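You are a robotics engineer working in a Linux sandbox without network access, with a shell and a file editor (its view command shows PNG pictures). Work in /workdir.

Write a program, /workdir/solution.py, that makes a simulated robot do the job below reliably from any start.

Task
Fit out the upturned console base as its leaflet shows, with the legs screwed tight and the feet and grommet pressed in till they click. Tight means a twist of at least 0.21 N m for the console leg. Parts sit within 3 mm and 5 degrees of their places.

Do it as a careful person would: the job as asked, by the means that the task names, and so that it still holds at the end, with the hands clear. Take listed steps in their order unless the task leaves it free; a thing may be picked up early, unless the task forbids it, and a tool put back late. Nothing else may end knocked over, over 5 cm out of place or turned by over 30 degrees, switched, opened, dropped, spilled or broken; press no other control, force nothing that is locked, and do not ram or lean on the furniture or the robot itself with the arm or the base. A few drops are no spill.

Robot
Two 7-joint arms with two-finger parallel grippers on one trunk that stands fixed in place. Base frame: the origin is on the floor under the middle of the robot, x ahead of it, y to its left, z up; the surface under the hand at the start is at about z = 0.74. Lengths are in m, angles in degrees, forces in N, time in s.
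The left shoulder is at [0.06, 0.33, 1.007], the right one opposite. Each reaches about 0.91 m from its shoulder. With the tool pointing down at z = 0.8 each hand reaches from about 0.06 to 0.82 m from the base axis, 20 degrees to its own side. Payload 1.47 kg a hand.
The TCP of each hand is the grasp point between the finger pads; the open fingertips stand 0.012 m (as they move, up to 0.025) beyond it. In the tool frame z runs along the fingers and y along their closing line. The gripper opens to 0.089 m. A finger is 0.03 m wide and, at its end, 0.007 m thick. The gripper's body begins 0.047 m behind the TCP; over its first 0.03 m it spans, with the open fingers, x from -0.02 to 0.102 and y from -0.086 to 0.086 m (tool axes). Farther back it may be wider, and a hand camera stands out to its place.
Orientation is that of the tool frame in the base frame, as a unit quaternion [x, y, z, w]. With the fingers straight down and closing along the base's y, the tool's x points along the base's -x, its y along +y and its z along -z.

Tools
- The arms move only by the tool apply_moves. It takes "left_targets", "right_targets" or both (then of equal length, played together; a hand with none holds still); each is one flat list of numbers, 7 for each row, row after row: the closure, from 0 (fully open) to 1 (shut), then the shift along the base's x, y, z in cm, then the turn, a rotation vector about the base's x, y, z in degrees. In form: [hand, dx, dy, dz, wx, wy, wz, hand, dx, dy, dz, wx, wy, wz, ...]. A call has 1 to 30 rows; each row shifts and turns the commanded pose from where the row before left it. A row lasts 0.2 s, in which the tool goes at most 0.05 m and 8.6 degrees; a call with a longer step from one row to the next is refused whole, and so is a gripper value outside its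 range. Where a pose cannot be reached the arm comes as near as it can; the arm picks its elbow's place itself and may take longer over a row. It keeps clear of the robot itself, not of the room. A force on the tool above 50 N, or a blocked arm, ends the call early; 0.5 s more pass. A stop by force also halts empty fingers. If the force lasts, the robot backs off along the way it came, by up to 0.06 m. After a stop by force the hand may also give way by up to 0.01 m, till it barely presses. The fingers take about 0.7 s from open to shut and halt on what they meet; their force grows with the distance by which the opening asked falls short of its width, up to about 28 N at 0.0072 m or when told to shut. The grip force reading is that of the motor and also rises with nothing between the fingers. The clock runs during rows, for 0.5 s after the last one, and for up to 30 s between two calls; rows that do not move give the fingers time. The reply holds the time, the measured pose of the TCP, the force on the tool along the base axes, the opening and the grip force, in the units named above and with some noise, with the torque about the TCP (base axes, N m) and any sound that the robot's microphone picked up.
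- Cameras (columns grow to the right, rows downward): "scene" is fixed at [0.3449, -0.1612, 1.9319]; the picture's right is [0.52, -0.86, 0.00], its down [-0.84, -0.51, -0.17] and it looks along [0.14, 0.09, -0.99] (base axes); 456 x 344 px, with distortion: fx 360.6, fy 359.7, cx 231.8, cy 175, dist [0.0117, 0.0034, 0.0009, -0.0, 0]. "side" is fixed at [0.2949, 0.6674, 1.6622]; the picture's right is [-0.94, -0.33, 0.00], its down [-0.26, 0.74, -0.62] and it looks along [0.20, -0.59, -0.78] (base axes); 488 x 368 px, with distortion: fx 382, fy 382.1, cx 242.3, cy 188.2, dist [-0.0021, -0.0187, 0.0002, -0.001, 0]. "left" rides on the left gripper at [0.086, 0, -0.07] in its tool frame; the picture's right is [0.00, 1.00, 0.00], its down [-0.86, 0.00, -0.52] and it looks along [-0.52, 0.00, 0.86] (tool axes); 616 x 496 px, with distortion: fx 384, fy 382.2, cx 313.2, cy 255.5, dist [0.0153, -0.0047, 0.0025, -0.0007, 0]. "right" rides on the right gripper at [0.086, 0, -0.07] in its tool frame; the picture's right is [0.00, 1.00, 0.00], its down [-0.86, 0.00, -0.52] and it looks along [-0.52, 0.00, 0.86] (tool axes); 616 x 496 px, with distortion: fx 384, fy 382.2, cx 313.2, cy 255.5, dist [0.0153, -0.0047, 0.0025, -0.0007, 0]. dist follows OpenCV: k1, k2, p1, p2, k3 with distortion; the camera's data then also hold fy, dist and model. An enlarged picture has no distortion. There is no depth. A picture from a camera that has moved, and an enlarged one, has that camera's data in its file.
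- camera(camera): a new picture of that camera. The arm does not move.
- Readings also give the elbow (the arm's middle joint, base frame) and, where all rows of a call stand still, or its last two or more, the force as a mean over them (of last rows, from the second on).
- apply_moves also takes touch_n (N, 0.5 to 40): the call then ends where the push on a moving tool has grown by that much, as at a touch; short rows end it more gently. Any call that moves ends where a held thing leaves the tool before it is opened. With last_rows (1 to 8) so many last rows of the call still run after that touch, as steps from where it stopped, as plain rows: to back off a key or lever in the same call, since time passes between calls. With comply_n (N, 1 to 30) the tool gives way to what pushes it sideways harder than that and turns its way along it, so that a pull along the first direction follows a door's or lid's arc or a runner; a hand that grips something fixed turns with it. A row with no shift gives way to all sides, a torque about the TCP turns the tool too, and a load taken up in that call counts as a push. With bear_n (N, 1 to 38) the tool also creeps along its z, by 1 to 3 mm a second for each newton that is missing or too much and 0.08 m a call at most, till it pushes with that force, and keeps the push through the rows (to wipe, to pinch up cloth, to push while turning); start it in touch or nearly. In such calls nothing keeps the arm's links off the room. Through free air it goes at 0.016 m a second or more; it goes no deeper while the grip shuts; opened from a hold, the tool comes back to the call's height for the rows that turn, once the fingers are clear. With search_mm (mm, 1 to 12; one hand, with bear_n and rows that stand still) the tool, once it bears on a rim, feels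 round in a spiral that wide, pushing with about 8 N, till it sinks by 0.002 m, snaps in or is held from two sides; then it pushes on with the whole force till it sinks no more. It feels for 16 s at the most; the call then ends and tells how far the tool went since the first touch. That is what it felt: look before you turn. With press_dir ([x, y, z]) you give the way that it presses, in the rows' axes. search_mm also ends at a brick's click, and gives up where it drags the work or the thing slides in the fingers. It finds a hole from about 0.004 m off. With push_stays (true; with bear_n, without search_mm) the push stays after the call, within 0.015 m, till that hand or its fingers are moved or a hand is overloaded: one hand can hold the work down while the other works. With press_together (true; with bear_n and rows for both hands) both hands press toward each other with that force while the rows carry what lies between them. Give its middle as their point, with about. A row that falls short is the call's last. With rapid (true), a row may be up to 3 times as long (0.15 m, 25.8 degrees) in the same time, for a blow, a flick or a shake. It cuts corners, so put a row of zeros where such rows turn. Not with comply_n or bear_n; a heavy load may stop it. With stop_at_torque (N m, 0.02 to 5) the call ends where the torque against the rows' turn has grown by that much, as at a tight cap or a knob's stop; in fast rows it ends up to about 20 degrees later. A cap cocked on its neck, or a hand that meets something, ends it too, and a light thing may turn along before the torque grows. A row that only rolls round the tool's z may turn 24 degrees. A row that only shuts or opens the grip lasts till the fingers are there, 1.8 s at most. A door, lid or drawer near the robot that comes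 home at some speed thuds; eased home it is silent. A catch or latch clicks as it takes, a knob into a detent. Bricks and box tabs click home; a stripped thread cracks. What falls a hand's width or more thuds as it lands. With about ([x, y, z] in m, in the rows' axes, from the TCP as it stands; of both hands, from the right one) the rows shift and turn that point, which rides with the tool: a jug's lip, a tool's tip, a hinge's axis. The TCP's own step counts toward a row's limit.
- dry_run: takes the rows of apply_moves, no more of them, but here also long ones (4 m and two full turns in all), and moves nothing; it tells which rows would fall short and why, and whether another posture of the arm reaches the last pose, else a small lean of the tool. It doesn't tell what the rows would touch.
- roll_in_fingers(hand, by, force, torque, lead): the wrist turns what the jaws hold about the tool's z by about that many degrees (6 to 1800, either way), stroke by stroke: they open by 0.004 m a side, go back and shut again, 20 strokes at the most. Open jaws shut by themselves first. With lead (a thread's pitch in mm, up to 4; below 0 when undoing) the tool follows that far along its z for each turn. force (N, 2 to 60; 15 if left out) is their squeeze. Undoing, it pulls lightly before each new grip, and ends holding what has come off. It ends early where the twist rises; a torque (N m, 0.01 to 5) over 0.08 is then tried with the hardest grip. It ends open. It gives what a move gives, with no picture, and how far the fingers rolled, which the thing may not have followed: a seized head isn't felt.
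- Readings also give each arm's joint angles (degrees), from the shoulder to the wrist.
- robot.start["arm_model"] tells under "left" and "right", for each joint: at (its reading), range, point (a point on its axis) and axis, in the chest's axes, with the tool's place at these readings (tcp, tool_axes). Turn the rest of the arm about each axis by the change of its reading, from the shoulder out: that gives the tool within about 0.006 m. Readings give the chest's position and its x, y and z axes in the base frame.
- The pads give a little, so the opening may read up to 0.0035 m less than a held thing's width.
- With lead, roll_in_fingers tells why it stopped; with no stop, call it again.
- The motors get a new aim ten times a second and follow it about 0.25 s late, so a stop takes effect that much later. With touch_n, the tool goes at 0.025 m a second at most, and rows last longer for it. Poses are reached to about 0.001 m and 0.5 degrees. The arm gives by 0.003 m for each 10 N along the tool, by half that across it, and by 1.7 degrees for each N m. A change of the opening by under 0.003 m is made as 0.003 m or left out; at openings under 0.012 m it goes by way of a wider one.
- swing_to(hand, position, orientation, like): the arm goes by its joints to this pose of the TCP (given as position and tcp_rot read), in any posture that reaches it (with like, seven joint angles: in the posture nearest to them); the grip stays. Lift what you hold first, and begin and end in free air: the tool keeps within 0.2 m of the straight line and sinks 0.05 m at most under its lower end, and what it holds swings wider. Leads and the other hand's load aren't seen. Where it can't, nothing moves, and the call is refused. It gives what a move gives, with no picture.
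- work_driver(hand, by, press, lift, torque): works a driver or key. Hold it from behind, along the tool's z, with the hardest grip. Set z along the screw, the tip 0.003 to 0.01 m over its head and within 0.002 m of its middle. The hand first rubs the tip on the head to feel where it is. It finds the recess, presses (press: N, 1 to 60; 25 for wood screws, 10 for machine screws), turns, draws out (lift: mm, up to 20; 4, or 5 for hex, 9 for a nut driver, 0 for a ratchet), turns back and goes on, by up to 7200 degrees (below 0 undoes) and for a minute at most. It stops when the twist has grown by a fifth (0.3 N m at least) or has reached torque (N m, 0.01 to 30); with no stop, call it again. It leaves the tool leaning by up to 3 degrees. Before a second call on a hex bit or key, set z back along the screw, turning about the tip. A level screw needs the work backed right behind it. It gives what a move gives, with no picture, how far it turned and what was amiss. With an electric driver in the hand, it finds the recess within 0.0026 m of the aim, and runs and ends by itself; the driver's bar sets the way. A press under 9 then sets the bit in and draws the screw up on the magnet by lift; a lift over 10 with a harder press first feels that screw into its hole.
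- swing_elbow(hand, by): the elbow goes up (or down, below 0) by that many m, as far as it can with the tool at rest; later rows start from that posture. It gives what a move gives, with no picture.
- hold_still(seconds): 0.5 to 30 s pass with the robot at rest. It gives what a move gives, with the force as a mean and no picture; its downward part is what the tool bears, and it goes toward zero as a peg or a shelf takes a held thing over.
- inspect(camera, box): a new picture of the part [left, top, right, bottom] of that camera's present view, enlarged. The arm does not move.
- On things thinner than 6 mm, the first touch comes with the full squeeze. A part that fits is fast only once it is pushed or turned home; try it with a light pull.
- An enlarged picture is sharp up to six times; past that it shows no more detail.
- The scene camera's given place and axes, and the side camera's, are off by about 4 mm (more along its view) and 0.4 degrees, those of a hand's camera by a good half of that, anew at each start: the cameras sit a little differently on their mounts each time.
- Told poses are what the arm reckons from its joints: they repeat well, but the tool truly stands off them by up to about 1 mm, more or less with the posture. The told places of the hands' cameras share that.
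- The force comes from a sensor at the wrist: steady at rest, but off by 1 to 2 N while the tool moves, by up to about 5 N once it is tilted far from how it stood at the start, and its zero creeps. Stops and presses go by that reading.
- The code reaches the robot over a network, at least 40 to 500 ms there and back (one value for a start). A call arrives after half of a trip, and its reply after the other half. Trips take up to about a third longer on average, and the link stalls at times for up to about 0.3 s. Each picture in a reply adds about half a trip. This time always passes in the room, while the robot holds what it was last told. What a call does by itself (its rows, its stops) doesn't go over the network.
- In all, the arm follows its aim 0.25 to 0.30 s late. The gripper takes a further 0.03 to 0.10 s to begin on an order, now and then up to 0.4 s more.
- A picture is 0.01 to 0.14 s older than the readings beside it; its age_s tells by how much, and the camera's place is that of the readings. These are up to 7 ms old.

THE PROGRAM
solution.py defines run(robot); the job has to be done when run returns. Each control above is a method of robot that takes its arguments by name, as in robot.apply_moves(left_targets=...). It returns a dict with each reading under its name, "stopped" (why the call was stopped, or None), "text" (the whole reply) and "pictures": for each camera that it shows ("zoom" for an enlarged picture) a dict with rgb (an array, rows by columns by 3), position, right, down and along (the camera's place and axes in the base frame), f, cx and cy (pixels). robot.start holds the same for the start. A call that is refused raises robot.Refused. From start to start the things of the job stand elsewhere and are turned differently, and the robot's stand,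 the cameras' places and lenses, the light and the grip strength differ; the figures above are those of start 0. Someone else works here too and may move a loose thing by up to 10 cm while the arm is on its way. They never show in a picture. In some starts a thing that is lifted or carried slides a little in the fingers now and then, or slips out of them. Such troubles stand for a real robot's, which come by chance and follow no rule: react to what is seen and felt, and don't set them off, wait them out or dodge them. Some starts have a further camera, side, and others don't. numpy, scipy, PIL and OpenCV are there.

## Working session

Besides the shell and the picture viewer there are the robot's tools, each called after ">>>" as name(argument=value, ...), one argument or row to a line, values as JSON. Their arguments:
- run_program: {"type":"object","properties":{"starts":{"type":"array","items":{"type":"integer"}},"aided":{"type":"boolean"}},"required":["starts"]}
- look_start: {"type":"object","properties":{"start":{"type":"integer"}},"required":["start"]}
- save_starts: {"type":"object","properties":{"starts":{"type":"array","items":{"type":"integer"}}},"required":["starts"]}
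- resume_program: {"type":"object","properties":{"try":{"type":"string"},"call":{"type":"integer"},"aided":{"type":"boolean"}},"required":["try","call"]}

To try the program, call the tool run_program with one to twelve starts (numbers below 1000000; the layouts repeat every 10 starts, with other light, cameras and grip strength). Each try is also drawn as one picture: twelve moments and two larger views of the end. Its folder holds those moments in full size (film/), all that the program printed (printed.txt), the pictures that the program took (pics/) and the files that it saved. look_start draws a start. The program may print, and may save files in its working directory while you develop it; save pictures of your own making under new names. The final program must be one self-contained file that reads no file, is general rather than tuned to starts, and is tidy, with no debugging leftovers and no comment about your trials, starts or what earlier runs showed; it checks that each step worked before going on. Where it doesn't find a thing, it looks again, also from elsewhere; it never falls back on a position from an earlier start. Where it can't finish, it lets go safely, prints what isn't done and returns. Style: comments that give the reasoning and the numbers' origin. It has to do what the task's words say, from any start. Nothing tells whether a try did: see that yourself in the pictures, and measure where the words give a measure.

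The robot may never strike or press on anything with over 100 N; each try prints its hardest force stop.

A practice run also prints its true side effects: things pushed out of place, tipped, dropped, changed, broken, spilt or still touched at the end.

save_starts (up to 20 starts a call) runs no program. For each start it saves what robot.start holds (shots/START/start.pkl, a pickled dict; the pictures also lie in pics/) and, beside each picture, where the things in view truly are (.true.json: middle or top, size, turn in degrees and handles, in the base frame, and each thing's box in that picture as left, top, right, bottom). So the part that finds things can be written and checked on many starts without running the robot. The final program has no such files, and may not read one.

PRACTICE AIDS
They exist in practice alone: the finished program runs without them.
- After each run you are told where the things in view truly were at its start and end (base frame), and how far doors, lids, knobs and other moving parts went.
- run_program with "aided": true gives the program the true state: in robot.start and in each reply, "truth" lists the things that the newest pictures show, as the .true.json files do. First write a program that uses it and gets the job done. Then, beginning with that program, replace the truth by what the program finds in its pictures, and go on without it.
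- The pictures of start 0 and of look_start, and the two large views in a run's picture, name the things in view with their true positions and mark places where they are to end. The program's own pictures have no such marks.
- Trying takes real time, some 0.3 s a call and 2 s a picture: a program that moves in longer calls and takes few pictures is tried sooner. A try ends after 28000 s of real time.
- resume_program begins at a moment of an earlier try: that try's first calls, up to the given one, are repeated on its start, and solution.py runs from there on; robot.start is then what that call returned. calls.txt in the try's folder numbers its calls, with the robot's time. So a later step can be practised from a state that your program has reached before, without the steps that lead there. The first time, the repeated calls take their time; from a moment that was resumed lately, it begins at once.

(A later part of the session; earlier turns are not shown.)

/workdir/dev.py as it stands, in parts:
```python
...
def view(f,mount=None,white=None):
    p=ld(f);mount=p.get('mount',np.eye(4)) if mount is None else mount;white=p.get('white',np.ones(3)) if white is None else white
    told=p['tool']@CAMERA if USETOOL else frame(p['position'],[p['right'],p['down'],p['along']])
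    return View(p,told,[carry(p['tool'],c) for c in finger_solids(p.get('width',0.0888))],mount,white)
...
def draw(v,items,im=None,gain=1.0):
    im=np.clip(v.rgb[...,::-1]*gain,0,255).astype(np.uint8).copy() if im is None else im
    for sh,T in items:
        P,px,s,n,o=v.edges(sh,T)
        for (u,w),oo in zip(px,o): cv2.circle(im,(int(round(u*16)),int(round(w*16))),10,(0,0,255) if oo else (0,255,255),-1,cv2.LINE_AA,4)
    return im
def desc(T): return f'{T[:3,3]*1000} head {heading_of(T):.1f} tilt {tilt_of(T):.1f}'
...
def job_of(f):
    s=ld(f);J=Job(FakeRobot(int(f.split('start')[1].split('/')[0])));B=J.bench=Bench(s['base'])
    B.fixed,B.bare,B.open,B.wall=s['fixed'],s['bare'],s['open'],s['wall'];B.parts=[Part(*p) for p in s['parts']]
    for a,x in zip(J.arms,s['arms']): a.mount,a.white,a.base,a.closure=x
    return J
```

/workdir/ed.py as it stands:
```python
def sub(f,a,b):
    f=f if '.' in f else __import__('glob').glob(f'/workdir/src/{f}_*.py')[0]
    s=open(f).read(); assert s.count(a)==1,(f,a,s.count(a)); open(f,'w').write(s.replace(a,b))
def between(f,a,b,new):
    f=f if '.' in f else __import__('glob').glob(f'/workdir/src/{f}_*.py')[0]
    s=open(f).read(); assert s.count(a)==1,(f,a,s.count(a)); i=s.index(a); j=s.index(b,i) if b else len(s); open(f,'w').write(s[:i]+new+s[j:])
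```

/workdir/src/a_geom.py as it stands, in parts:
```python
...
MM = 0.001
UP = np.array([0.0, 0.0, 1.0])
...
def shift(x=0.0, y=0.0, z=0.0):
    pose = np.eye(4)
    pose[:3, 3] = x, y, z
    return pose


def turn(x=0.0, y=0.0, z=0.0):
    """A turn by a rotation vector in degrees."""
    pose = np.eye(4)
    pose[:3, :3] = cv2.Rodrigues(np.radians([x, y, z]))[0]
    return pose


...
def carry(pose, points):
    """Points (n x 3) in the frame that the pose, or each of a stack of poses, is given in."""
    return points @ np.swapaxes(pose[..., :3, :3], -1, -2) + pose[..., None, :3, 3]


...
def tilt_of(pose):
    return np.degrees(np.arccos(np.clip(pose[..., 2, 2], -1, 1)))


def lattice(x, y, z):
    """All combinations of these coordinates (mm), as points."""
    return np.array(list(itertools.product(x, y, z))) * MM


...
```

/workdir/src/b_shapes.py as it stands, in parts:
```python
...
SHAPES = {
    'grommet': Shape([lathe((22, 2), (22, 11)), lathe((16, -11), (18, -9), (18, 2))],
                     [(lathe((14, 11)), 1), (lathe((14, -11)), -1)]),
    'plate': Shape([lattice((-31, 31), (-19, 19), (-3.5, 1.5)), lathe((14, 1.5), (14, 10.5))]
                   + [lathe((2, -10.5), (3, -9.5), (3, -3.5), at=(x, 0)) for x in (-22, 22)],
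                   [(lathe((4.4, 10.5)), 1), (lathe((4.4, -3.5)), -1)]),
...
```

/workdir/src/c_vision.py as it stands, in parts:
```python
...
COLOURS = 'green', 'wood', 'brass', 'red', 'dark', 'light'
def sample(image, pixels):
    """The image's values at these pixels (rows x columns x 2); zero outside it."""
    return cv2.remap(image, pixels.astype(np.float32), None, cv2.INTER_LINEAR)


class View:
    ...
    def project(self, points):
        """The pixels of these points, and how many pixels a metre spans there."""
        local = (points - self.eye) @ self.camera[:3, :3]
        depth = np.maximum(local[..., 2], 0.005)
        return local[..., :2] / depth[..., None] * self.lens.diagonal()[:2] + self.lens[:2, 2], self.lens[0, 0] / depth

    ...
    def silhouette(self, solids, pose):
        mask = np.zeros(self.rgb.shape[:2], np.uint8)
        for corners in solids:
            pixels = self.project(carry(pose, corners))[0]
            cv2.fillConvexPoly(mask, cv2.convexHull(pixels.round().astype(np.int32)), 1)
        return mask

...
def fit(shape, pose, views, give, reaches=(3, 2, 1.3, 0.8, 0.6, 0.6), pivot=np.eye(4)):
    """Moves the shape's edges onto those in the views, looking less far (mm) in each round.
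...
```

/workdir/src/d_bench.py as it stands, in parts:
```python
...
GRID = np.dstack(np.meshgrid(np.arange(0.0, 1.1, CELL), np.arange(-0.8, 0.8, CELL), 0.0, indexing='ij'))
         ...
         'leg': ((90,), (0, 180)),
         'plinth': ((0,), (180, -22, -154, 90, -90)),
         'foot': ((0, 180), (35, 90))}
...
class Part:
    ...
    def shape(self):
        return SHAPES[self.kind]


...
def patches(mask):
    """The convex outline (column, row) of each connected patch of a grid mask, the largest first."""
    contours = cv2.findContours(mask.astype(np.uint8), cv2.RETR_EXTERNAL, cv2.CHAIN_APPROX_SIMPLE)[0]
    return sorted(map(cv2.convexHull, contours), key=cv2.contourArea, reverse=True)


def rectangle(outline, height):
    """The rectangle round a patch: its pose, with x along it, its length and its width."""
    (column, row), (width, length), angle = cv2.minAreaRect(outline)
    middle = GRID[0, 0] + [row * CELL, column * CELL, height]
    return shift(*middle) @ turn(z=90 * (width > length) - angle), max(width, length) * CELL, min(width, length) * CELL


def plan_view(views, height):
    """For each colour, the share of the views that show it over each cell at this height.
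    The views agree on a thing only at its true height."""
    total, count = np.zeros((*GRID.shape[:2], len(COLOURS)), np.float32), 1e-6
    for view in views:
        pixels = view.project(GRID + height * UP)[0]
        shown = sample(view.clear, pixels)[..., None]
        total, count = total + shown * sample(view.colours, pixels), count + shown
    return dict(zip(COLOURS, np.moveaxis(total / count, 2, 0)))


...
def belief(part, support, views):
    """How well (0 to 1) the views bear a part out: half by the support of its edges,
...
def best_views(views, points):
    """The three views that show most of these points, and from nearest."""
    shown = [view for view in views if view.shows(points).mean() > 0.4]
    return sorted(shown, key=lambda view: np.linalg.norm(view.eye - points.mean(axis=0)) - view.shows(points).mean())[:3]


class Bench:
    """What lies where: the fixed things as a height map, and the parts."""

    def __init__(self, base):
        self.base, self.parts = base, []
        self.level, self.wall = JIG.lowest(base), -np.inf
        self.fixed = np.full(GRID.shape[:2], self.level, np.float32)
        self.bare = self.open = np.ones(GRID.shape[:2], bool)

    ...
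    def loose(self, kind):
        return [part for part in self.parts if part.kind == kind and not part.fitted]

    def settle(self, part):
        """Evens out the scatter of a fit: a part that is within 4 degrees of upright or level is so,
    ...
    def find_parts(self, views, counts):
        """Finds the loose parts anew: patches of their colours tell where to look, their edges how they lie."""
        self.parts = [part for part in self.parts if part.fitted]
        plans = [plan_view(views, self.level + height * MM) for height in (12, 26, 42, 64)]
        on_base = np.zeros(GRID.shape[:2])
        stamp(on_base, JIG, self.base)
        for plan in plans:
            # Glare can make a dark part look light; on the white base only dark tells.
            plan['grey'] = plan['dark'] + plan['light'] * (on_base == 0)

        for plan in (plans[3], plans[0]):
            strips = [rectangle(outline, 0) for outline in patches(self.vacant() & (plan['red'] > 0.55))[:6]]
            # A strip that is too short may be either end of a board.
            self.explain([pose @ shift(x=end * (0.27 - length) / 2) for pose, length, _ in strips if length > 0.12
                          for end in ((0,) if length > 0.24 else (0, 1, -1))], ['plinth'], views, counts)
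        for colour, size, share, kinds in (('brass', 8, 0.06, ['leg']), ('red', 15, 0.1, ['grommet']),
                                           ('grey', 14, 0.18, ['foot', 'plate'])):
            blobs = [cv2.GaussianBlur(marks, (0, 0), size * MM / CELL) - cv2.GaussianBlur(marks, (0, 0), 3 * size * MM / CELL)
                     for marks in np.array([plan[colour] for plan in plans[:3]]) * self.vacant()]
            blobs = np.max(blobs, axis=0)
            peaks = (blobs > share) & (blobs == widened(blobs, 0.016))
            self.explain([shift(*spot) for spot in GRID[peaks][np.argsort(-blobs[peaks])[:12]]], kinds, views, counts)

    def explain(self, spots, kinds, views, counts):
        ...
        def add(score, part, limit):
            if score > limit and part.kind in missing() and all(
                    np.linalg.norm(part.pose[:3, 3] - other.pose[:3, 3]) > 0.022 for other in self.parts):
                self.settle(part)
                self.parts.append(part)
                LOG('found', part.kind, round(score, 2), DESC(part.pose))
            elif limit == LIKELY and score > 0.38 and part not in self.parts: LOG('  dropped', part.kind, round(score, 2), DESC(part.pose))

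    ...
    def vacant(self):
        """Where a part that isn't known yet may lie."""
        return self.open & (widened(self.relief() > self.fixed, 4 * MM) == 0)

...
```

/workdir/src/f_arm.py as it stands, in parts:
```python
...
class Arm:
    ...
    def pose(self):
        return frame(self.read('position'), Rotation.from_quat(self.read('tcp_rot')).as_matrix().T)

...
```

```bash
cd /workdir; cat sh.py crop.py lg.sh why.py mc.py ed.py; cat > g1.py <<'E'
import dev
from dev import *
dev.USETOOL=True
CASES=[('runs/019_start54/state933.gz',150,174,(0.636,-0.443,0.781)),('runs/019_start58/state697.gz',110,134,(0.691,-0.431,0.772)),('runs/019_start59/state763.gz',118,142,(0.626,0.387,0.779))]
def load(i):
    f,a,b,c=CASES[i];J=job_of(f);R=f.rsplit('/',1)[0]
    return J,[view(f'{R}/p{k:03d}.pkl') for k in range(a,b+1)],c
if __name__=='__main__':
    ims=[]
    for i in range(3):
        J,views,c=load(i)
        vs=best_views(views,np.array([c])+lattice((-100,0,100),(-100,0,100),[0]))
        ims+= [np.clip(v.rgb[...,::-1],0,255).astype(np.uint8) for v in vs[:2]]
    cv2.imwrite('v/a.png',np.vstack([np.hstack(ims[k:k+2]) for k in (0,2,4)]))
E
python g1.py
```

```text
# show pictures of a run with the expected hold drawn
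import dev;dev.USETOOL=True
from dev import *
R=sys.argv[1];ims=[];names=[]
for n in sys.argv[4:]:
    if '_' in n: R=n;continue
    f=f'runs/{R}/p{int(n):03d}.pkl';p=ld(f);v=view(f)
    ims.append(draw(v,[(SHAPES[p['kind']],p['tool']@inverse(p['hold']))] if p['kind'] else []));names.append(n)
mont('v/a.png',int(sys.argv[2]),float(sys.argv[3]),ims,names)
# crop.py: best crops of a place from a run's pictures
from dev import *
import dev; dev.USETOOL=True
def crops(R,pics,pt,n=2,half=0.07):
    c=[]
    for k in pics:
        try: v=view(f'runs/{R}/p{k:03d}.pkl')
        except FileNotFoundError: continue
        P=np.array([pt])
        if v.shows(P)[0]:
            px,s=v.project(P);c.append((-s[0],k,v,px[0]))
    out=[]
    for s,k,v,px in sorted(c,key=lambda t:t[0])[:n]:
        z=200/(half*-s);M=np.array([[z,0,200-z*px[0]],[0,z,200-z*px[1]]])
        out.append((cv2.warpAffine(np.clip(v.rgb[...,::-1],0,255).astype(np.uint8),M,(400,400),flags=cv2.INTER_CUBIC),f'{R[-2:]}:{k}'))
    return out
if __name__=='__main__':
    o=[]
    for a in sys.argv[1:]:
        R,p,pt=a.split(':');a,b=map(int,p.split('-'));o+=crops(R,range(a,b+1),eval(pt))
    mont('v/a.png',min(len(o),4) if len(o)!=6 else 3,1,[x for x,_ in o],[n for _,n in o])
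#!/bin/bash
# brief log: lg.sh RUN [pattern]
for d in runs/$1*; do echo "== $d"; grep -E "${2:-TROUBLE|SLID|HEARD|STOPPED|dropped}" $d/log.txt | sed 's/\[ /[/g; s/ \]/]/g; s/support/s/; s/belief/b/' | cut -c1-${3:-200}; done
from dev import *
def why(J,part,seat):
    P=Planner(J.bench,J.arms,seat)
    for arm in J.arms:
        C=Counter();works={}
        for cost,g,route in P.options(arm,part,grips_for(part.kind)+list(rough_grips(part))):
            k=(g.width,route.__name__)
            if cost==np.inf: C[k+('reach',)]+=1;continue
            if P.crowding(part.pose@g.tool,g.width,g.opening,part)==np.inf: C[k+('crowd',)]+=1;continue
            case = route, g.width, tuple(g.tool[slice(3) if part.kind in SPINS else 2].round(4).flat)
            if case not in works: works[case]=route(P,arm,part,g.tool,g.width) is not None
            C[k+('OK' if works[case] else 'route',g.pitch)]+=1
        print(arm.name,dict(C))
if __name__=='__main__':
    J=job_of(sys.argv[1]);kind=sys.argv[2]
    for part in J.bench.loose(kind):
        print(desc(part.pose),part.pose[:3,2]);why(J,part,[s for s in J.seats if s.kind==kind][-1])
# Monte Carlo of the planner: mc.py SEED N [kinds]
import dev
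from dev import *
dev.LOG=lambda *a: None
rng=np.random.default_rng(int(sys.argv[1]))
files=[sorted(glob.glob(f'runs/{R}/state*.gz'),key=lambda f:int(f.split('state')[1][:-3]))[k] for R,k in
 [('014_start30',0),('016_start41',0),('016_start42',0),('016_start43',1),('016_start44',0),('016_start45',0),('016_start46',0),('016_start47',1),('016_start48',0),('016_start49',1)]]
def fits(B,rel,sh,T):
    P=carry(T,sh.surface);return (P[:,2]-rel[cells(P)]).min()>-0.6*MM and B.open[cells(P)].all()
def walk(J,part,seat):
    B,out=J.bench,[]
    for k in range(4):
        P=Planner(B,J.arms,seat)
        try: arm,part,grip,route=P.choose(J.arms,[part],lambda p,t:0)
        except Trouble as e: return out+['FAIL']
        plan=route(P,arm,part,grip.tool,grip.width);n=route.__name__;out.append(f'{n}{grip.width}')
        if n=='into_other_hand':
            pose,arm,grip=plan;plan=P.into_seat(arm,part,grip.tool,grip.width);n='into_seat'
            if plan is None: plan=P.onto_bench(arm,part,grip.tool,grip.width);n='onto_bench';out.append('+bench')
            if plan is None: return out+['FAIL']
        if n=='into_seat': return out
        part.pose=plan
    return out+['FAIL']
if __name__=='__main__':
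  stat=Counter();fails=[]
  for n in range(int(sys.argv[2])):
    f=files[rng.integers(10)];J=job_of(f);B=J.bench
    kind=rng.choice(sys.argv[3:] or ['grommet','plate','plate','leg','leg','foot'])
    seats=[s for s in J.seats if s.kind==kind];seat=seats[rng.integers(len(seats))]
    B.parts=[p for p in B.parts if p.kind!='grommet']
    for s in J.seats[:J.seats.index(seat)+1]:
        if B.loose(s.kind): B.parts.remove(B.loose(s.kind)[0])
        if s is not seat: B.parts.append(Part(s.kind,B.base@s.place,True))
    rel=B.relief();sh=SHAPES[kind]
    tilt=rng.choice(RESTS[kind][int(rng.random()<0.25)])
    while True:
        T=shift(rng.uniform(0.28,0.87),B.base[1,3]+rng.uniform(-0.47,0.47))@turn(z=rng.uniform(0,360))@turn(x=tilt)
        h=rel[cells(T[:3,3])]
        T=sh.resting(T,h)
        if h==B.fixed[cells(T[:3,3])] and h<0.775 and fits(B,rel,sh,T): break
    if rng.random()<0.5:
        a=rng.uniform(0,6.3);d=shift(2*MM*np.cos(a),2*MM*np.sin(a))
        if kind=='leg' and tilt==90: d=shift(*T[:3,0]*2*MM)
        for k in range(40):
            if not fits(B,rel,sh,d@T) or T[0,3]<0.28 or rel[cells((d@T)[:3,3])]!=h: break
            T=d@T
    part=Part(kind,T);B.parts.append(part);t0=time.time();out=walk(J,part,seat)
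    stat[kind,int(tilt),'FAIL' if out[-1]=='FAIL' else 'aside' if 'aside' in out[0] else 'ok']+=1
    if out[-1]=='FAIL' or time.time()-t0>15: print(n,f[9:16],seat,desc(T),out,f'{time.time()-t0:.0f}s',flush=True);part.pose=T;fails.append((f,B.parts,J.seats.index(seat)))
  print(sorted(stat.items()))
  pickle.dump([(f,[(p.kind,p.pose,p.fitted) for p in P],s) for f,P,s in fails],open(f'v/fails{sys.argv[1]}.pk','wb'))
def sub(f,a,b):
    f=f if '.' in f else __import__('glob').glob(f'/workdir/src/{f}_*.py')[0]
    s=open(f).read(); assert s.count(a)==1,(f,a,s.count(a)); open(f,'w').write(s.replace(a,b))
def between(f,a,b,new):
    f=f if '.' in f else __import__('glob').glob(f'/workdir/src/{f}_*.py')[0]
    s=open(f).read(); assert s.count(a)==1,(f,a,s.count(a)); i=s.index(a); j=s.index(b,i) if b else len(s); open(f,'w').write(s[:i]+new+s[j:])
```

View /workdir/v/a.png

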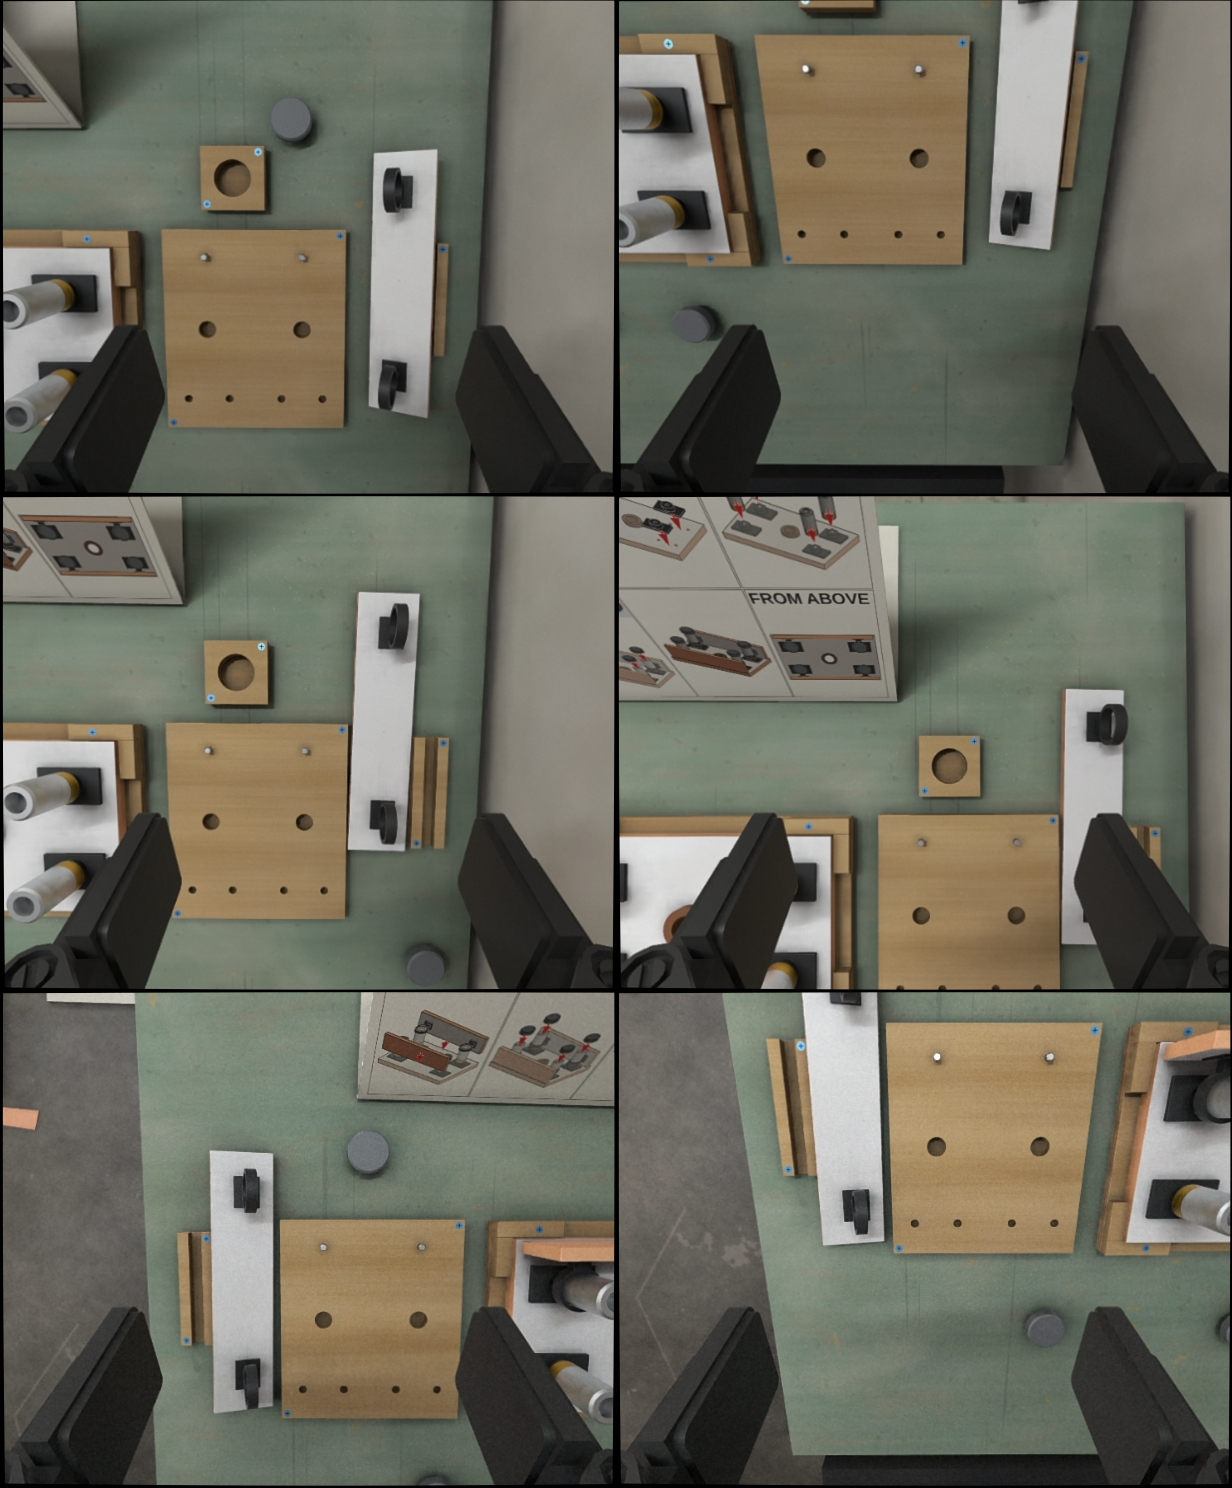

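```bash
cd /workdir; for s in 54 58 59; do grep -n -B4 -A1 -m1 "plinth slipped" runs/019_start$s/log.txt | cut -c1-220; done; grep -h "slipped out" runs/0*/log.txt | grep TROUBLE | sed 's/.*TROUBLE//' | sort | uniq -c | sort -rn | cut -c1-150
```

```text
258-1600s c929 p149 study [ 619.5 -482.6 775. ] h0.1 t1.0 support 0.84 belief 0.77
259-1600s c929 p149 choose far plinth right [ 619.5 -482.6 775. ] h0.1 t0.0 into_seat cost -0.4 w12/22 bite14 pitch0 lean0 slope0 h0 1
260-1605s c932 p149 grip 12.0 [ 0.4 -0.5 0.1][-0.3 0.1 0.2] [-0.1 0.3 0.3]
261-1607s c933 p149 STOPPED stopped in row 6 (right hand): the held thing left the tool; the commanded pose is now the measured one
262:1607s c933 p149 TROUBLE the plinth slipped out of the right hand < persist fill deliver pick_up move rows call
263-1622s c944 p150 seat [-0.2 0.7 -0.6][-0.1 -0.2 -0. ] support 0.26
197-1472s c690 p108 choose far plinth right [ 682.7 -434.2 771.3] h-173.2 t0.0 into_seat cost -1.9 w12/32 bite14 pitch0 lean0 slope0 h7 1
198-1479s c693 p108 grip 12.2 [-0. 0.1 0.1][0. 0. 0.] [0. 0.2 0.3]
199-1482s c696 p109 hold [-0.2 -0.2 -0.1][ 0. -0. -0.1] support 0.90
200-1484s c697 p109 STOPPED stopped in row 1 (right hand): the held thing left the tool; the commanded pose is now the measured one
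201:1484s c697 p109 TROUBLE the plinth slipped out of the right hand < persist fill deliver insert bring travel move rows call
202-1500s c707 p110 seat [-0.3 1.3 -0.4][-0.2 -0. -0.1] support 0.26
202-1424s c755 p116 choose near plinth left [619.6 443.2 774.7] h-180.0 t0.0 into_seat cost -2.0 w12/32 bite14 pitch0 lean0 slope0 h0 1
203-1430s c758 p116 grip 12.0 [-0.8 0.6 0.2][-0.5 0.3 0. ] [-0.1 0.2 0.3]
204-1432s c761 p117 hold [-0.2 0.1 0.7][ 0. -0. -0.6] support 0.78
205-1435s c763 p117 STOPPED stopped (left hand): the held thing left the tool; the commanded pose is now the measured one
206:1435s c763 p117 TROUBLE the plinth slipped out of the left hand < persist fill deliver insert bring travel swing swing swing_to call
207-1449s c773 p118 seat [-0.3 -0.6 -0.4][-0. -0.2 0. ] support 0.28
      2  the plinth slipped out of the right hand < persist fill deliver pick_up move rows call
      2  the leg slipped out of the left hand < persist fill deliver pick_up check_hold look rest call
      1  the plinth slipped out of the right hand < persist fill deliver insert bring travel move rows call
      1  the plinth slipped out of the left hand < persist fill deliver insert bring travel swing swing swing_to call
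      1  the plate slipped out of the right hand < persist fill deliver insert bring travel swing swing_to call
      1  the plate slipped out of the right hand < persist fill deliver insert bring travel move rows call
      1  the plate slipped out of the left hand < persist fill deliver insert bring travel swing swing_to call
      1  the leg slipped out of the right hand < persist fill deliver pick_up move rows call
      1  the leg slipped out of the right hand < persist fill deliver insert bring travel swing swing swing_to call
      1  the leg slipped out of the left hand < persist fill deliver pick_up move rows call
      1  the leg slipped out of the left hand < persist fill deliver hand_over bring travel move rows call
      1  the grommet slipped out of the left hand < persist fill deliver set_down bring travel move rows call
```

```bash
cd /workdir; cat > g2.py <<'E'
from g1 import *
ims=[]
for i in range(3):
    J,views,c=load(i);B=J.bench
    row=[]
    for h in (12,26,64):
        p=plan_view(views,B.level+h*MM)
        im=np.dstack([p['light'],p['dark'],p['red']])*B.open[...,None]
        row.append((im[::-1,::-1][60:450,90:710]*255).astype(np.uint8))
    ims.append(np.hstack(row))
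cv2.imwrite('v/a.png',np.vstack(ims))
E
python g2.py
```

```text
(no output)
```

View /workdir/v/a.png

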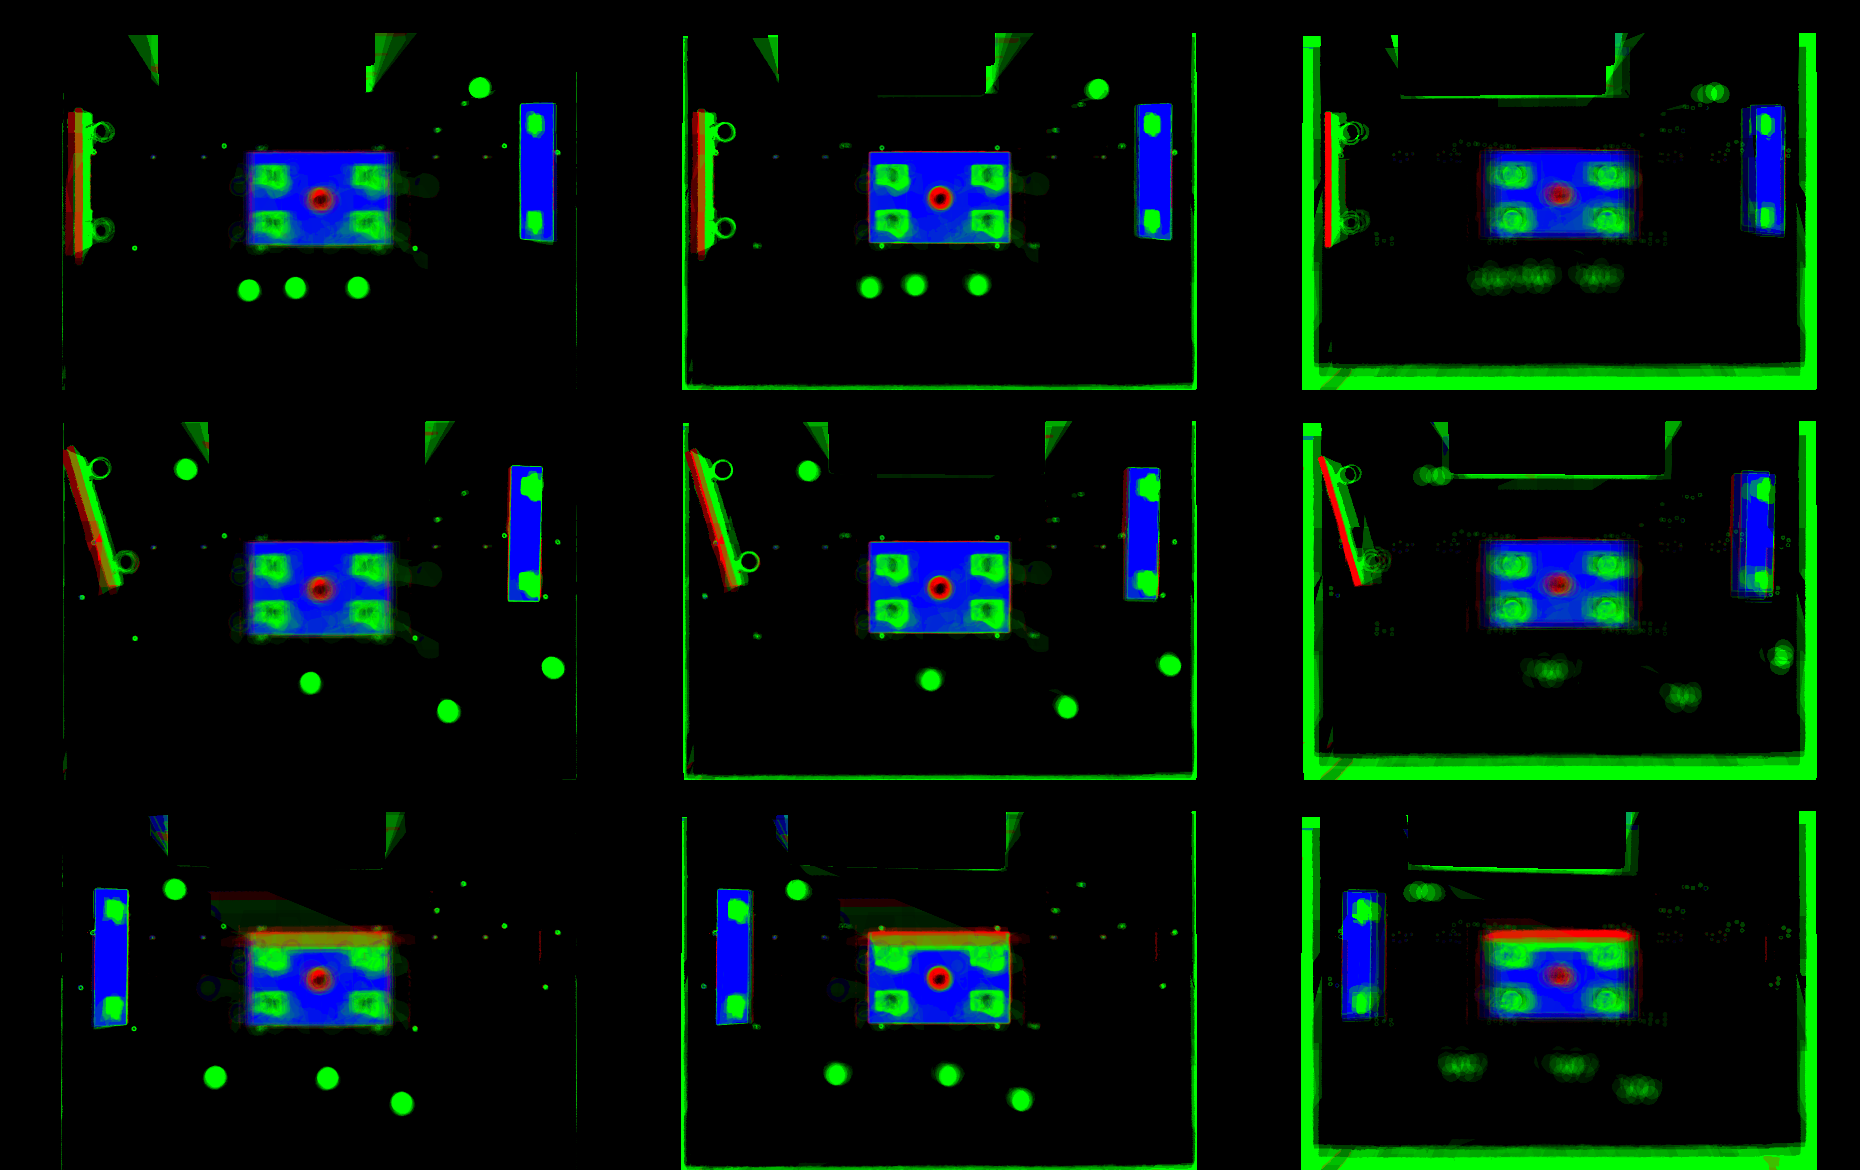

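```bash
cd /workdir; cp -r src src_bak1; python - <<'E'
from ed import *
sub('d',"'plinth': ((0,), (180, -22, -154, 90, -90)),","'plinth': ((0, 90), (75, 105, 180, -22, -154, -90)),")
between('d',"            # Glare can make a dark part look light;","            # A strip that is too short",
"""            # Glare can make a dark part look light; on the white base only dark tells.
            plan['light'] *= on_base == 0
            plan['grey'] = plan['dark'] + plan['light']

        # A standing board shows its red top edge, a fallen one its white inner face or its red outer one.
        for marks in (plans[3]['red'], plans[1]['light'], plans[0]['red']):
            strips = [rectangle(outline, 0) for outline in patches(self.vacant() & (marks > 0.55))[:6]]
""")
E
cat > g3.py <<'E'
from g1 import *
ims=[]
for i in range(3):
    J,views,c=load(i);B=J.bench;t0=time.time()
    B.find_parts(views,J.counts);print('time',time.time()-t0)
    for p in B.loose('plinth'): print('  middle',(p.pose@shift(y=0.026))[:3,3]*1000,'truth',c, 'axes',p.pose[2,:3])
    vs=best_views(views,np.array([c])+lattice((-100,0,100),(-100,0,100),[0]))
    ims+= [draw(v,[(p.shape,p.pose) for p in B.loose('plinth')]) for v in vs[:2]]
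    pickle.dump([(p.kind,p.pose,p.fitted) for p in B.parts],open(f'v/fallen{i}.pk','wb'))
cv2.imwrite('v/a.png',np.vstack([np.hstack(ims[k:k+2]) for k in (0,2,4)]))
E
python g3.py
```

```text
found plinth 0.69 [619.95 442.61 774.76] head -180.0 tilt 0.0
found plinth 0.67 [ 635.78 -453.52  751.69] head 0.0 tilt 82.5
found foot 0.78 [ 802.1  -339.26  751.87] head -67.2 tilt 0.0
found foot 0.8 [405.7  -96.76 750.92] head -78.0 tilt 0.0
found foot 0.77 [400.07 120.29 751.52] head -38.6 tilt 0.0
found foot 0.79 [404.47  28.16 749.89] head -47.6 tilt 0.0
time 3.3099124431610107
  middle [619.95 416.61 774.76] truth (0.636, -0.443, 0.781) axes [0. 0. 1.]
  middle [ 635.53 -450.11  777.46] truth (0.636, -0.443, 0.781) axes [0.01 0.99 0.13]
found plinth 0.68 [716.97 422.08 770.19] head -163.7 tilt 0.0
found plinth 0.82 [ 691.74 -432.3   746.3 ] head 178.7 tilt 90.0
found foot 0.78 [ 338.67 -276.74  751.92] head -22.3 tilt 0.0
found foot 0.82 [ 425.45 -484.64  751.13] head -42.0 tilt 0.0
found foot 0.8 [394.61  -1.98 750.19] head -69.6 tilt 0.0
found foot 0.74 [819.35 244.86 750.19] head -62.0 tilt 0.0
time 2.729437828063965
  middle [724.28 397.13 770.19] truth (0.691, -0.431, 0.772) axes [0. 0. 1.]
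  middle [ 691.52 -432.29  772.3 ] truth (0.691, -0.431, 0.772) axes [-0.01  1.    0.  ]
  dropped plinth 0.52 [668.01 -17.85 797.2 ] head -89.7 tilt 177.2
  dropped plinth 0.41 [665.32 -26.9  800.69] head -89.6 tilt 179.3
found plinth 0.7 [625.31 395.03 754.32] head -0.5 tilt 95.9
found foot 0.77 [ 334.56 -184.41  751.53] head -61.4 tilt 0.0
found foot 0.77 [386.84 187.53 751.18] head 159.7 tilt 0.0
found foot 0.79 [384.72 -36.36 750.09] head 23.4 tilt 0.0
found foot 0.74 [760.13 267.38 750.59] head -11.1 tilt 0.0
time 8.714196920394897
  middle [625.54 392.36 780.18] truth (0.626, 0.387, 0.779) axes [-0.01  0.99 -0.1 ]
```

View /workdir/v/a.png

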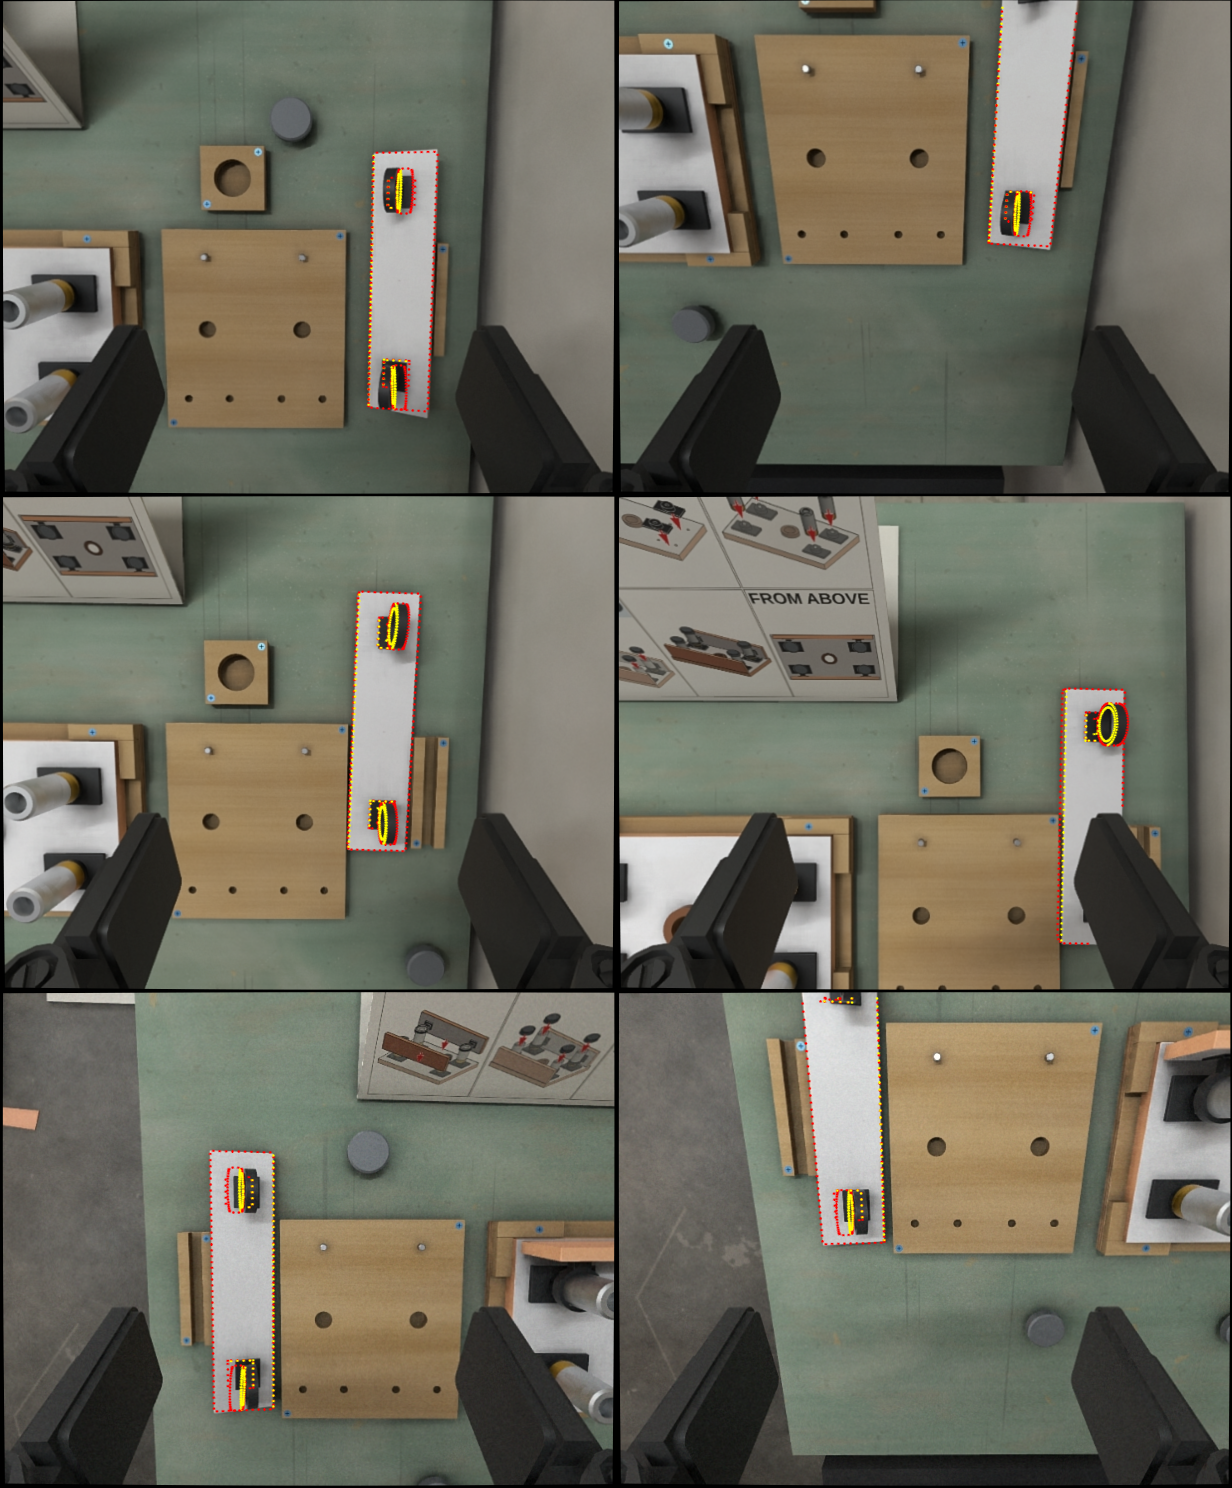

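```bash
cd /workdir; python - <<'E'
from ed import *
sub('d',"'plinth': ((0, 90), (75, 105, 180, -22, -154, -90)),","'plinth': ((0,), (75, 90, 105, 180, -22, -154, -90)),")
E
cat > g3.py <<'E'
from g1 import *
ims=[]
for i in range(3):
    J,views,c=load(i);B=J.bench;t0=time.time()
    dev.LOG=lambda *a: print(*a) if 'plinth' in a else None
    B.find_parts(views,J.counts);print('time',time.time()-t0)
    for p in B.loose('plinth'):
        print('  middle',(p.pose@shift(y=0.026))[:3,3]*1000,'truth',c, 'axes',p.pose[2,:3])
        vs=best_views(views,carry(p.pose,p.shape.points))
        for f in (0,180):
          for t in (-5,0,5):
            T,s=fit(p.shape,p.pose@turn(x=t)@turn(y=f),vs,(5,5,5,5,3,5));print('     ',f,t,desc(T),round(s,3),round(belief(Part('plinth',T),s,vs),3))
    vs=best_views(views,np.array([c])+lattice((-100,0,100),(-100,0,100),[0]))
    ims+= [draw(v,[(p.shape,p.pose) for p in B.loose('plinth')]) for v in vs[:2]]
    pickle.dump([(p.kind,p.pose,p.fitted) for p in B.parts],open(f'v/fallen{i}.pk','wb'))
cv2.imwrite('v/a.png',np.vstack([np.hstack(ims[k:k+2]) for k in (0,2,4)]))
E
python g3.py; ls runs/019_start54 | grep -v pkl | head -30
```

```text
found plinth 0.69 [619.95 442.61 774.76] head -180.0 tilt 0.0
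found plinth 0.75 [ 636.73 -452.9   757.21] head 179.6 tilt 104.5
time 5.72240948677063
  middle [619.95 416.61 774.76] truth (0.636, -0.443, 0.781) axes [0. 0. 1.]
      0 -5 [620.01 442.61 775.14] head -180.0 tilt 0.7 0.618 0.685
      0 0 [620.06 442.57 774.97] head -180.0 tilt 0.4 0.619 0.685
      0 5 [620.09 442.51 774.69] head -180.0 tilt 0.2 0.616 0.681
      180 -5 [620.47 442.17 774.41] head -0.3 tilt 177.4 0.498 0.624
      180 0 [620.5  442.25 773.7 ] head -0.3 tilt 177.8 0.498 0.622
      180 5 [620.28 442.3  772.78] head -0.4 tilt 178.2 0.469 0.609
  middle [ 637.31 -446.4   782.37] truth (0.636, -0.443, 0.781) axes [ 0.02  0.97 -0.25]
      0 -5 [ 636.87 -452.99  755.93] head 179.4 tilt 104.3 0.512 0.739
      0 0 [ 636.88 -452.91  756.77] head 179.5 tilt 104.4 0.524 0.75
      0 5 [ 636.38 -453.16  756.72] head 179.9 tilt 106.4 0.49 0.734
      180 -5 [ 637.31 -452.66  756.41] head -0.5 tilt 81.4 0.433 0.697
      180 0 [ 635.51 -453.53  753.03] head -0.1 tilt 77.2 0.475 0.698
      180 5 [ 636.37 -453.07  757.44] head -0.1 tilt 66.0 0.683 0.832
found plinth 0.68 [716.97 422.08 770.19] head -163.7 tilt 0.0
found plinth 0.82 [ 691.74 -432.3   746.3 ] head 178.7 tilt 90.0
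time 4.378534317016602
  middle [724.28 397.13 770.19] truth (0.691, -0.431, 0.772) axes [0. 0. 1.]
      0 -5 [716.97 422.08 768.17] head -163.7 tilt 0.4 0.656 0.709
      0 0 [716.97 422.08 768.18] head -163.7 tilt 0.4 0.656 0.709
      0 5 [716.97 422.08 768.18] head -163.7 tilt 0.4 0.656 0.709
      180 -5 [716.78 422.07 767.82] head 16.3 tilt 179.7 0.586 0.674
      180 0 [716.79 422.07 767.83] head 16.3 tilt 179.8 0.587 0.674
      180 5 [716.8  422.08 767.83] head 16.3 tilt 179.8 0.587 0.675
  middle [ 691.52 -432.29  772.3 ] truth (0.691, -0.431, 0.772) axes [-0.01  1.    0.  ]
      0 -5 [ 691.74 -432.29  745.13] head 178.7 tilt 89.5 0.681 0.816
      0 0 [ 691.74 -432.3   745.14] head 178.7 tilt 89.6 0.681 0.816
      0 5 [ 691.73 -432.3   745.16] head 178.7 tilt 89.6 0.68 0.815
      180 -5 [ 691.92 -432.43  744.57] head -1.3 tilt 97.0 0.499 0.723
      180 0 [ 691.78 -431.98  745.19] head -1.4 tilt 91.2 0.428 0.688
      180 5 [ 691.56 -432.19  743.4 ] head -1.3 tilt 85.5 0.464 0.697
  dropped plinth 0.52 [668.01 -17.85 797.2 ] head -89.7 tilt 177.2
  dropped plinth 0.41 [665.32 -26.9  800.69] head -89.6 tilt 179.3
found plinth 0.83 [625.09 395.68 753.58] head 179.4 tilt 73.2
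time 11.43149185180664
  middle [625.06 388.17 778.48] truth (0.626, 0.387, 0.779) axes [0.   0.96 0.29]
      0 -5 [624.95 395.57 754.24] head 179.3 tilt 73.1 0.667 0.82
      0 0 [624.94 395.58 754.22] head 179.4 tilt 73.2 0.667 0.82
      0 5 [624.95 395.58 754.22] head 179.4 tilt 73.2 0.666 0.82
      180 -5 [625.02 395.53 753.21] head -0.7 tilt 113.0 0.45 0.708
      180 0 [625.01 395.55 753.26] head -0.6 tilt 101.4 0.553 0.761
      180 5 [625.02 395.55 753.3 ] head -0.6 tilt 101.4 0.554 0.761
calls.txt
film
film.png
log.txt
mycalls.txt
pics
printed.txt
solution.py
state1134.gz
state1273.gz
state1411.gz
state153.gz
state1549.gz
state1687.gz
state1825.gz
state248.gz
state385.gz
state403.gz
state508.gz
state536.gz
state597.gz
state653.gz
state713.gz
state771.gz
state832.gz
state887.gz
state933.gz
```

```bash
cd /workdir; python - <<'E'
from ed import *
between('d',"def plan_view(views, height):","        total, count = total + shown",
'''def plan_view(views, height, known=()):
    """For each colour, the share of the views that show it over each cell at this height, past
    the parts that are known. The views agree on a thing only at its true height."""
    total, count = np.zeros((*GRID.shape[:2], len(COLOURS)), np.float32), 1e-6
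    solids = [carry(part.pose, corners) for part in known for corners in part.shape.solids]
    for view in views:
        pixels = view.project(GRID + height * UP)[0]
        hidden = cv2.dilate(view.silhouette(solids, np.eye(4)), np.ones((5, 5)))
        shown = sample(view.clear * (1 - hidden), pixels)[..., None]
''')
sub('d',"plan_view(views, self.level + height * MM) for","plan_view(views, self.level + height * MM, self.parts) for")
sub('d',"class Bench:",'''def refit_board(pose, views):
    """A fallen board leans on whatever it hit, and its outline fits at many a wrong tilt. This fits it
    anew, tipped each way and with either edge as its top, for as long as that brings more edges home."""
    shape, support = SHAPES['plinth'], 0.0
    views = best_views(views, carry(pose, shape.points))
    changes = [turn(x=x, z=z) @ turn(y=y) for x, y, z in itertools.product((-8, 0, 8), (0, 180), (-3, 0, 3))]
    while True:
        pose, better = max((fit(shape, pose @ change, views, [5] * 6) for change in changes), key=lambda found: found[1])
        if better < support + 0.01:
            return pose
        support = better


class Bench:''')
sub('d',"""                self.settle(part)
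                self.parts.append(part)
""","""                if part.kind == 'plinth' and tilt_of(part.pose) > 10:
                    part.pose = refit_board(part.pose, views)
                self.settle(part)
                self.parts.append(part)
""")
E
cat > g3.py <<'E'
from g1 import *
ims=[]
for i in range(3):
    J,views,c=load(i);B=J.bench;t0=time.time()
    B.find_parts(views,J.counts);print('time',time.time()-t0)
    for p in B.loose('plinth'):
        print('  middle',(p.pose@shift(y=0.026))[:3,3]*1000,'truth',c, 'axes',p.pose[2,:3])
    pickle.dump([(p.kind,p.pose,p.fitted) for p in B.parts],open(f'v/fallen{i}.pk','wb'))
E
python g3.py
```

```text
found plinth 0.69 [619.95 442.61 774.76] head -180.0 tilt 0.0
found plinth 0.75 [ 636.37 -453.06  757.45] head -0.1 tilt 66.0
found foot 0.78 [ 802.1  -339.26  751.87] head -67.2 tilt 0.0
found foot 0.8 [405.7  -96.76 750.92] head -78.0 tilt 0.0
found foot 0.77 [400.07 120.29 751.52] head -38.6 tilt 0.0
found foot 0.79 [404.5   28.19 749.89] head -45.1 tilt 0.0
time 7.002134561538696
  middle [619.95 416.61 774.76] truth (0.636, -0.443, 0.781) axes [0. 0. 1.]
  middle [ 636.34 -442.5   781.2 ] truth (0.636, -0.443, 0.781) axes [0.   0.91 0.41]
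found plinth 0.68 [716.97 422.08 770.19] head -163.7 tilt 0.0
found plinth 0.82 [ 691.74 -432.3   746.32] head 178.7 tilt 90.0
found foot 0.78 [ 338.67 -276.74  751.92] head -22.3 tilt 0.0
found foot 0.82 [ 425.45 -484.64  751.13] head -42.0 tilt 0.0
found foot 0.8 [394.58  -1.97 750.19] head -99.9 tilt 0.0
found foot 0.74 [819.35 244.86 750.19] head -62.0 tilt 0.0
time 5.917806625366211
  middle [724.28 397.13 770.19] truth (0.691, -0.431, 0.772) axes [0. 0. 1.]
  middle [ 691.52 -432.3   772.32] truth (0.691, -0.431, 0.772) axes [-0.01  1.    0.  ]
  dropped plinth 0.5 [667.56 -17.45 797.26] head -89.7 tilt 178.1
  dropped plinth 0.49 [666.67 -19.4  799.72] head -89.5 tilt 177.8
  dropped plinth 0.46 [663.07  -2.45 808.62] head 90.2 tilt 89.0
found plinth 0.83 [624.95 395.58 754.23] head 179.4 tilt 73.2
found foot 0.77 [ 334.56 -184.41  751.53] head -61.4 tilt 0.0
found foot 0.77 [386.84 187.53 751.18] head 159.7 tilt 0.0
found foot 0.79 [384.72 -36.36 750.09] head 23.4 tilt 0.0
found foot 0.74 [760.13 267.38 750.59] head -11.1 tilt 0.0
time 12.791807651519775
  middle [624.7  388.04 779.12] truth (0.626, 0.387, 0.779) axes [-0.01  0.96  0.29]
```

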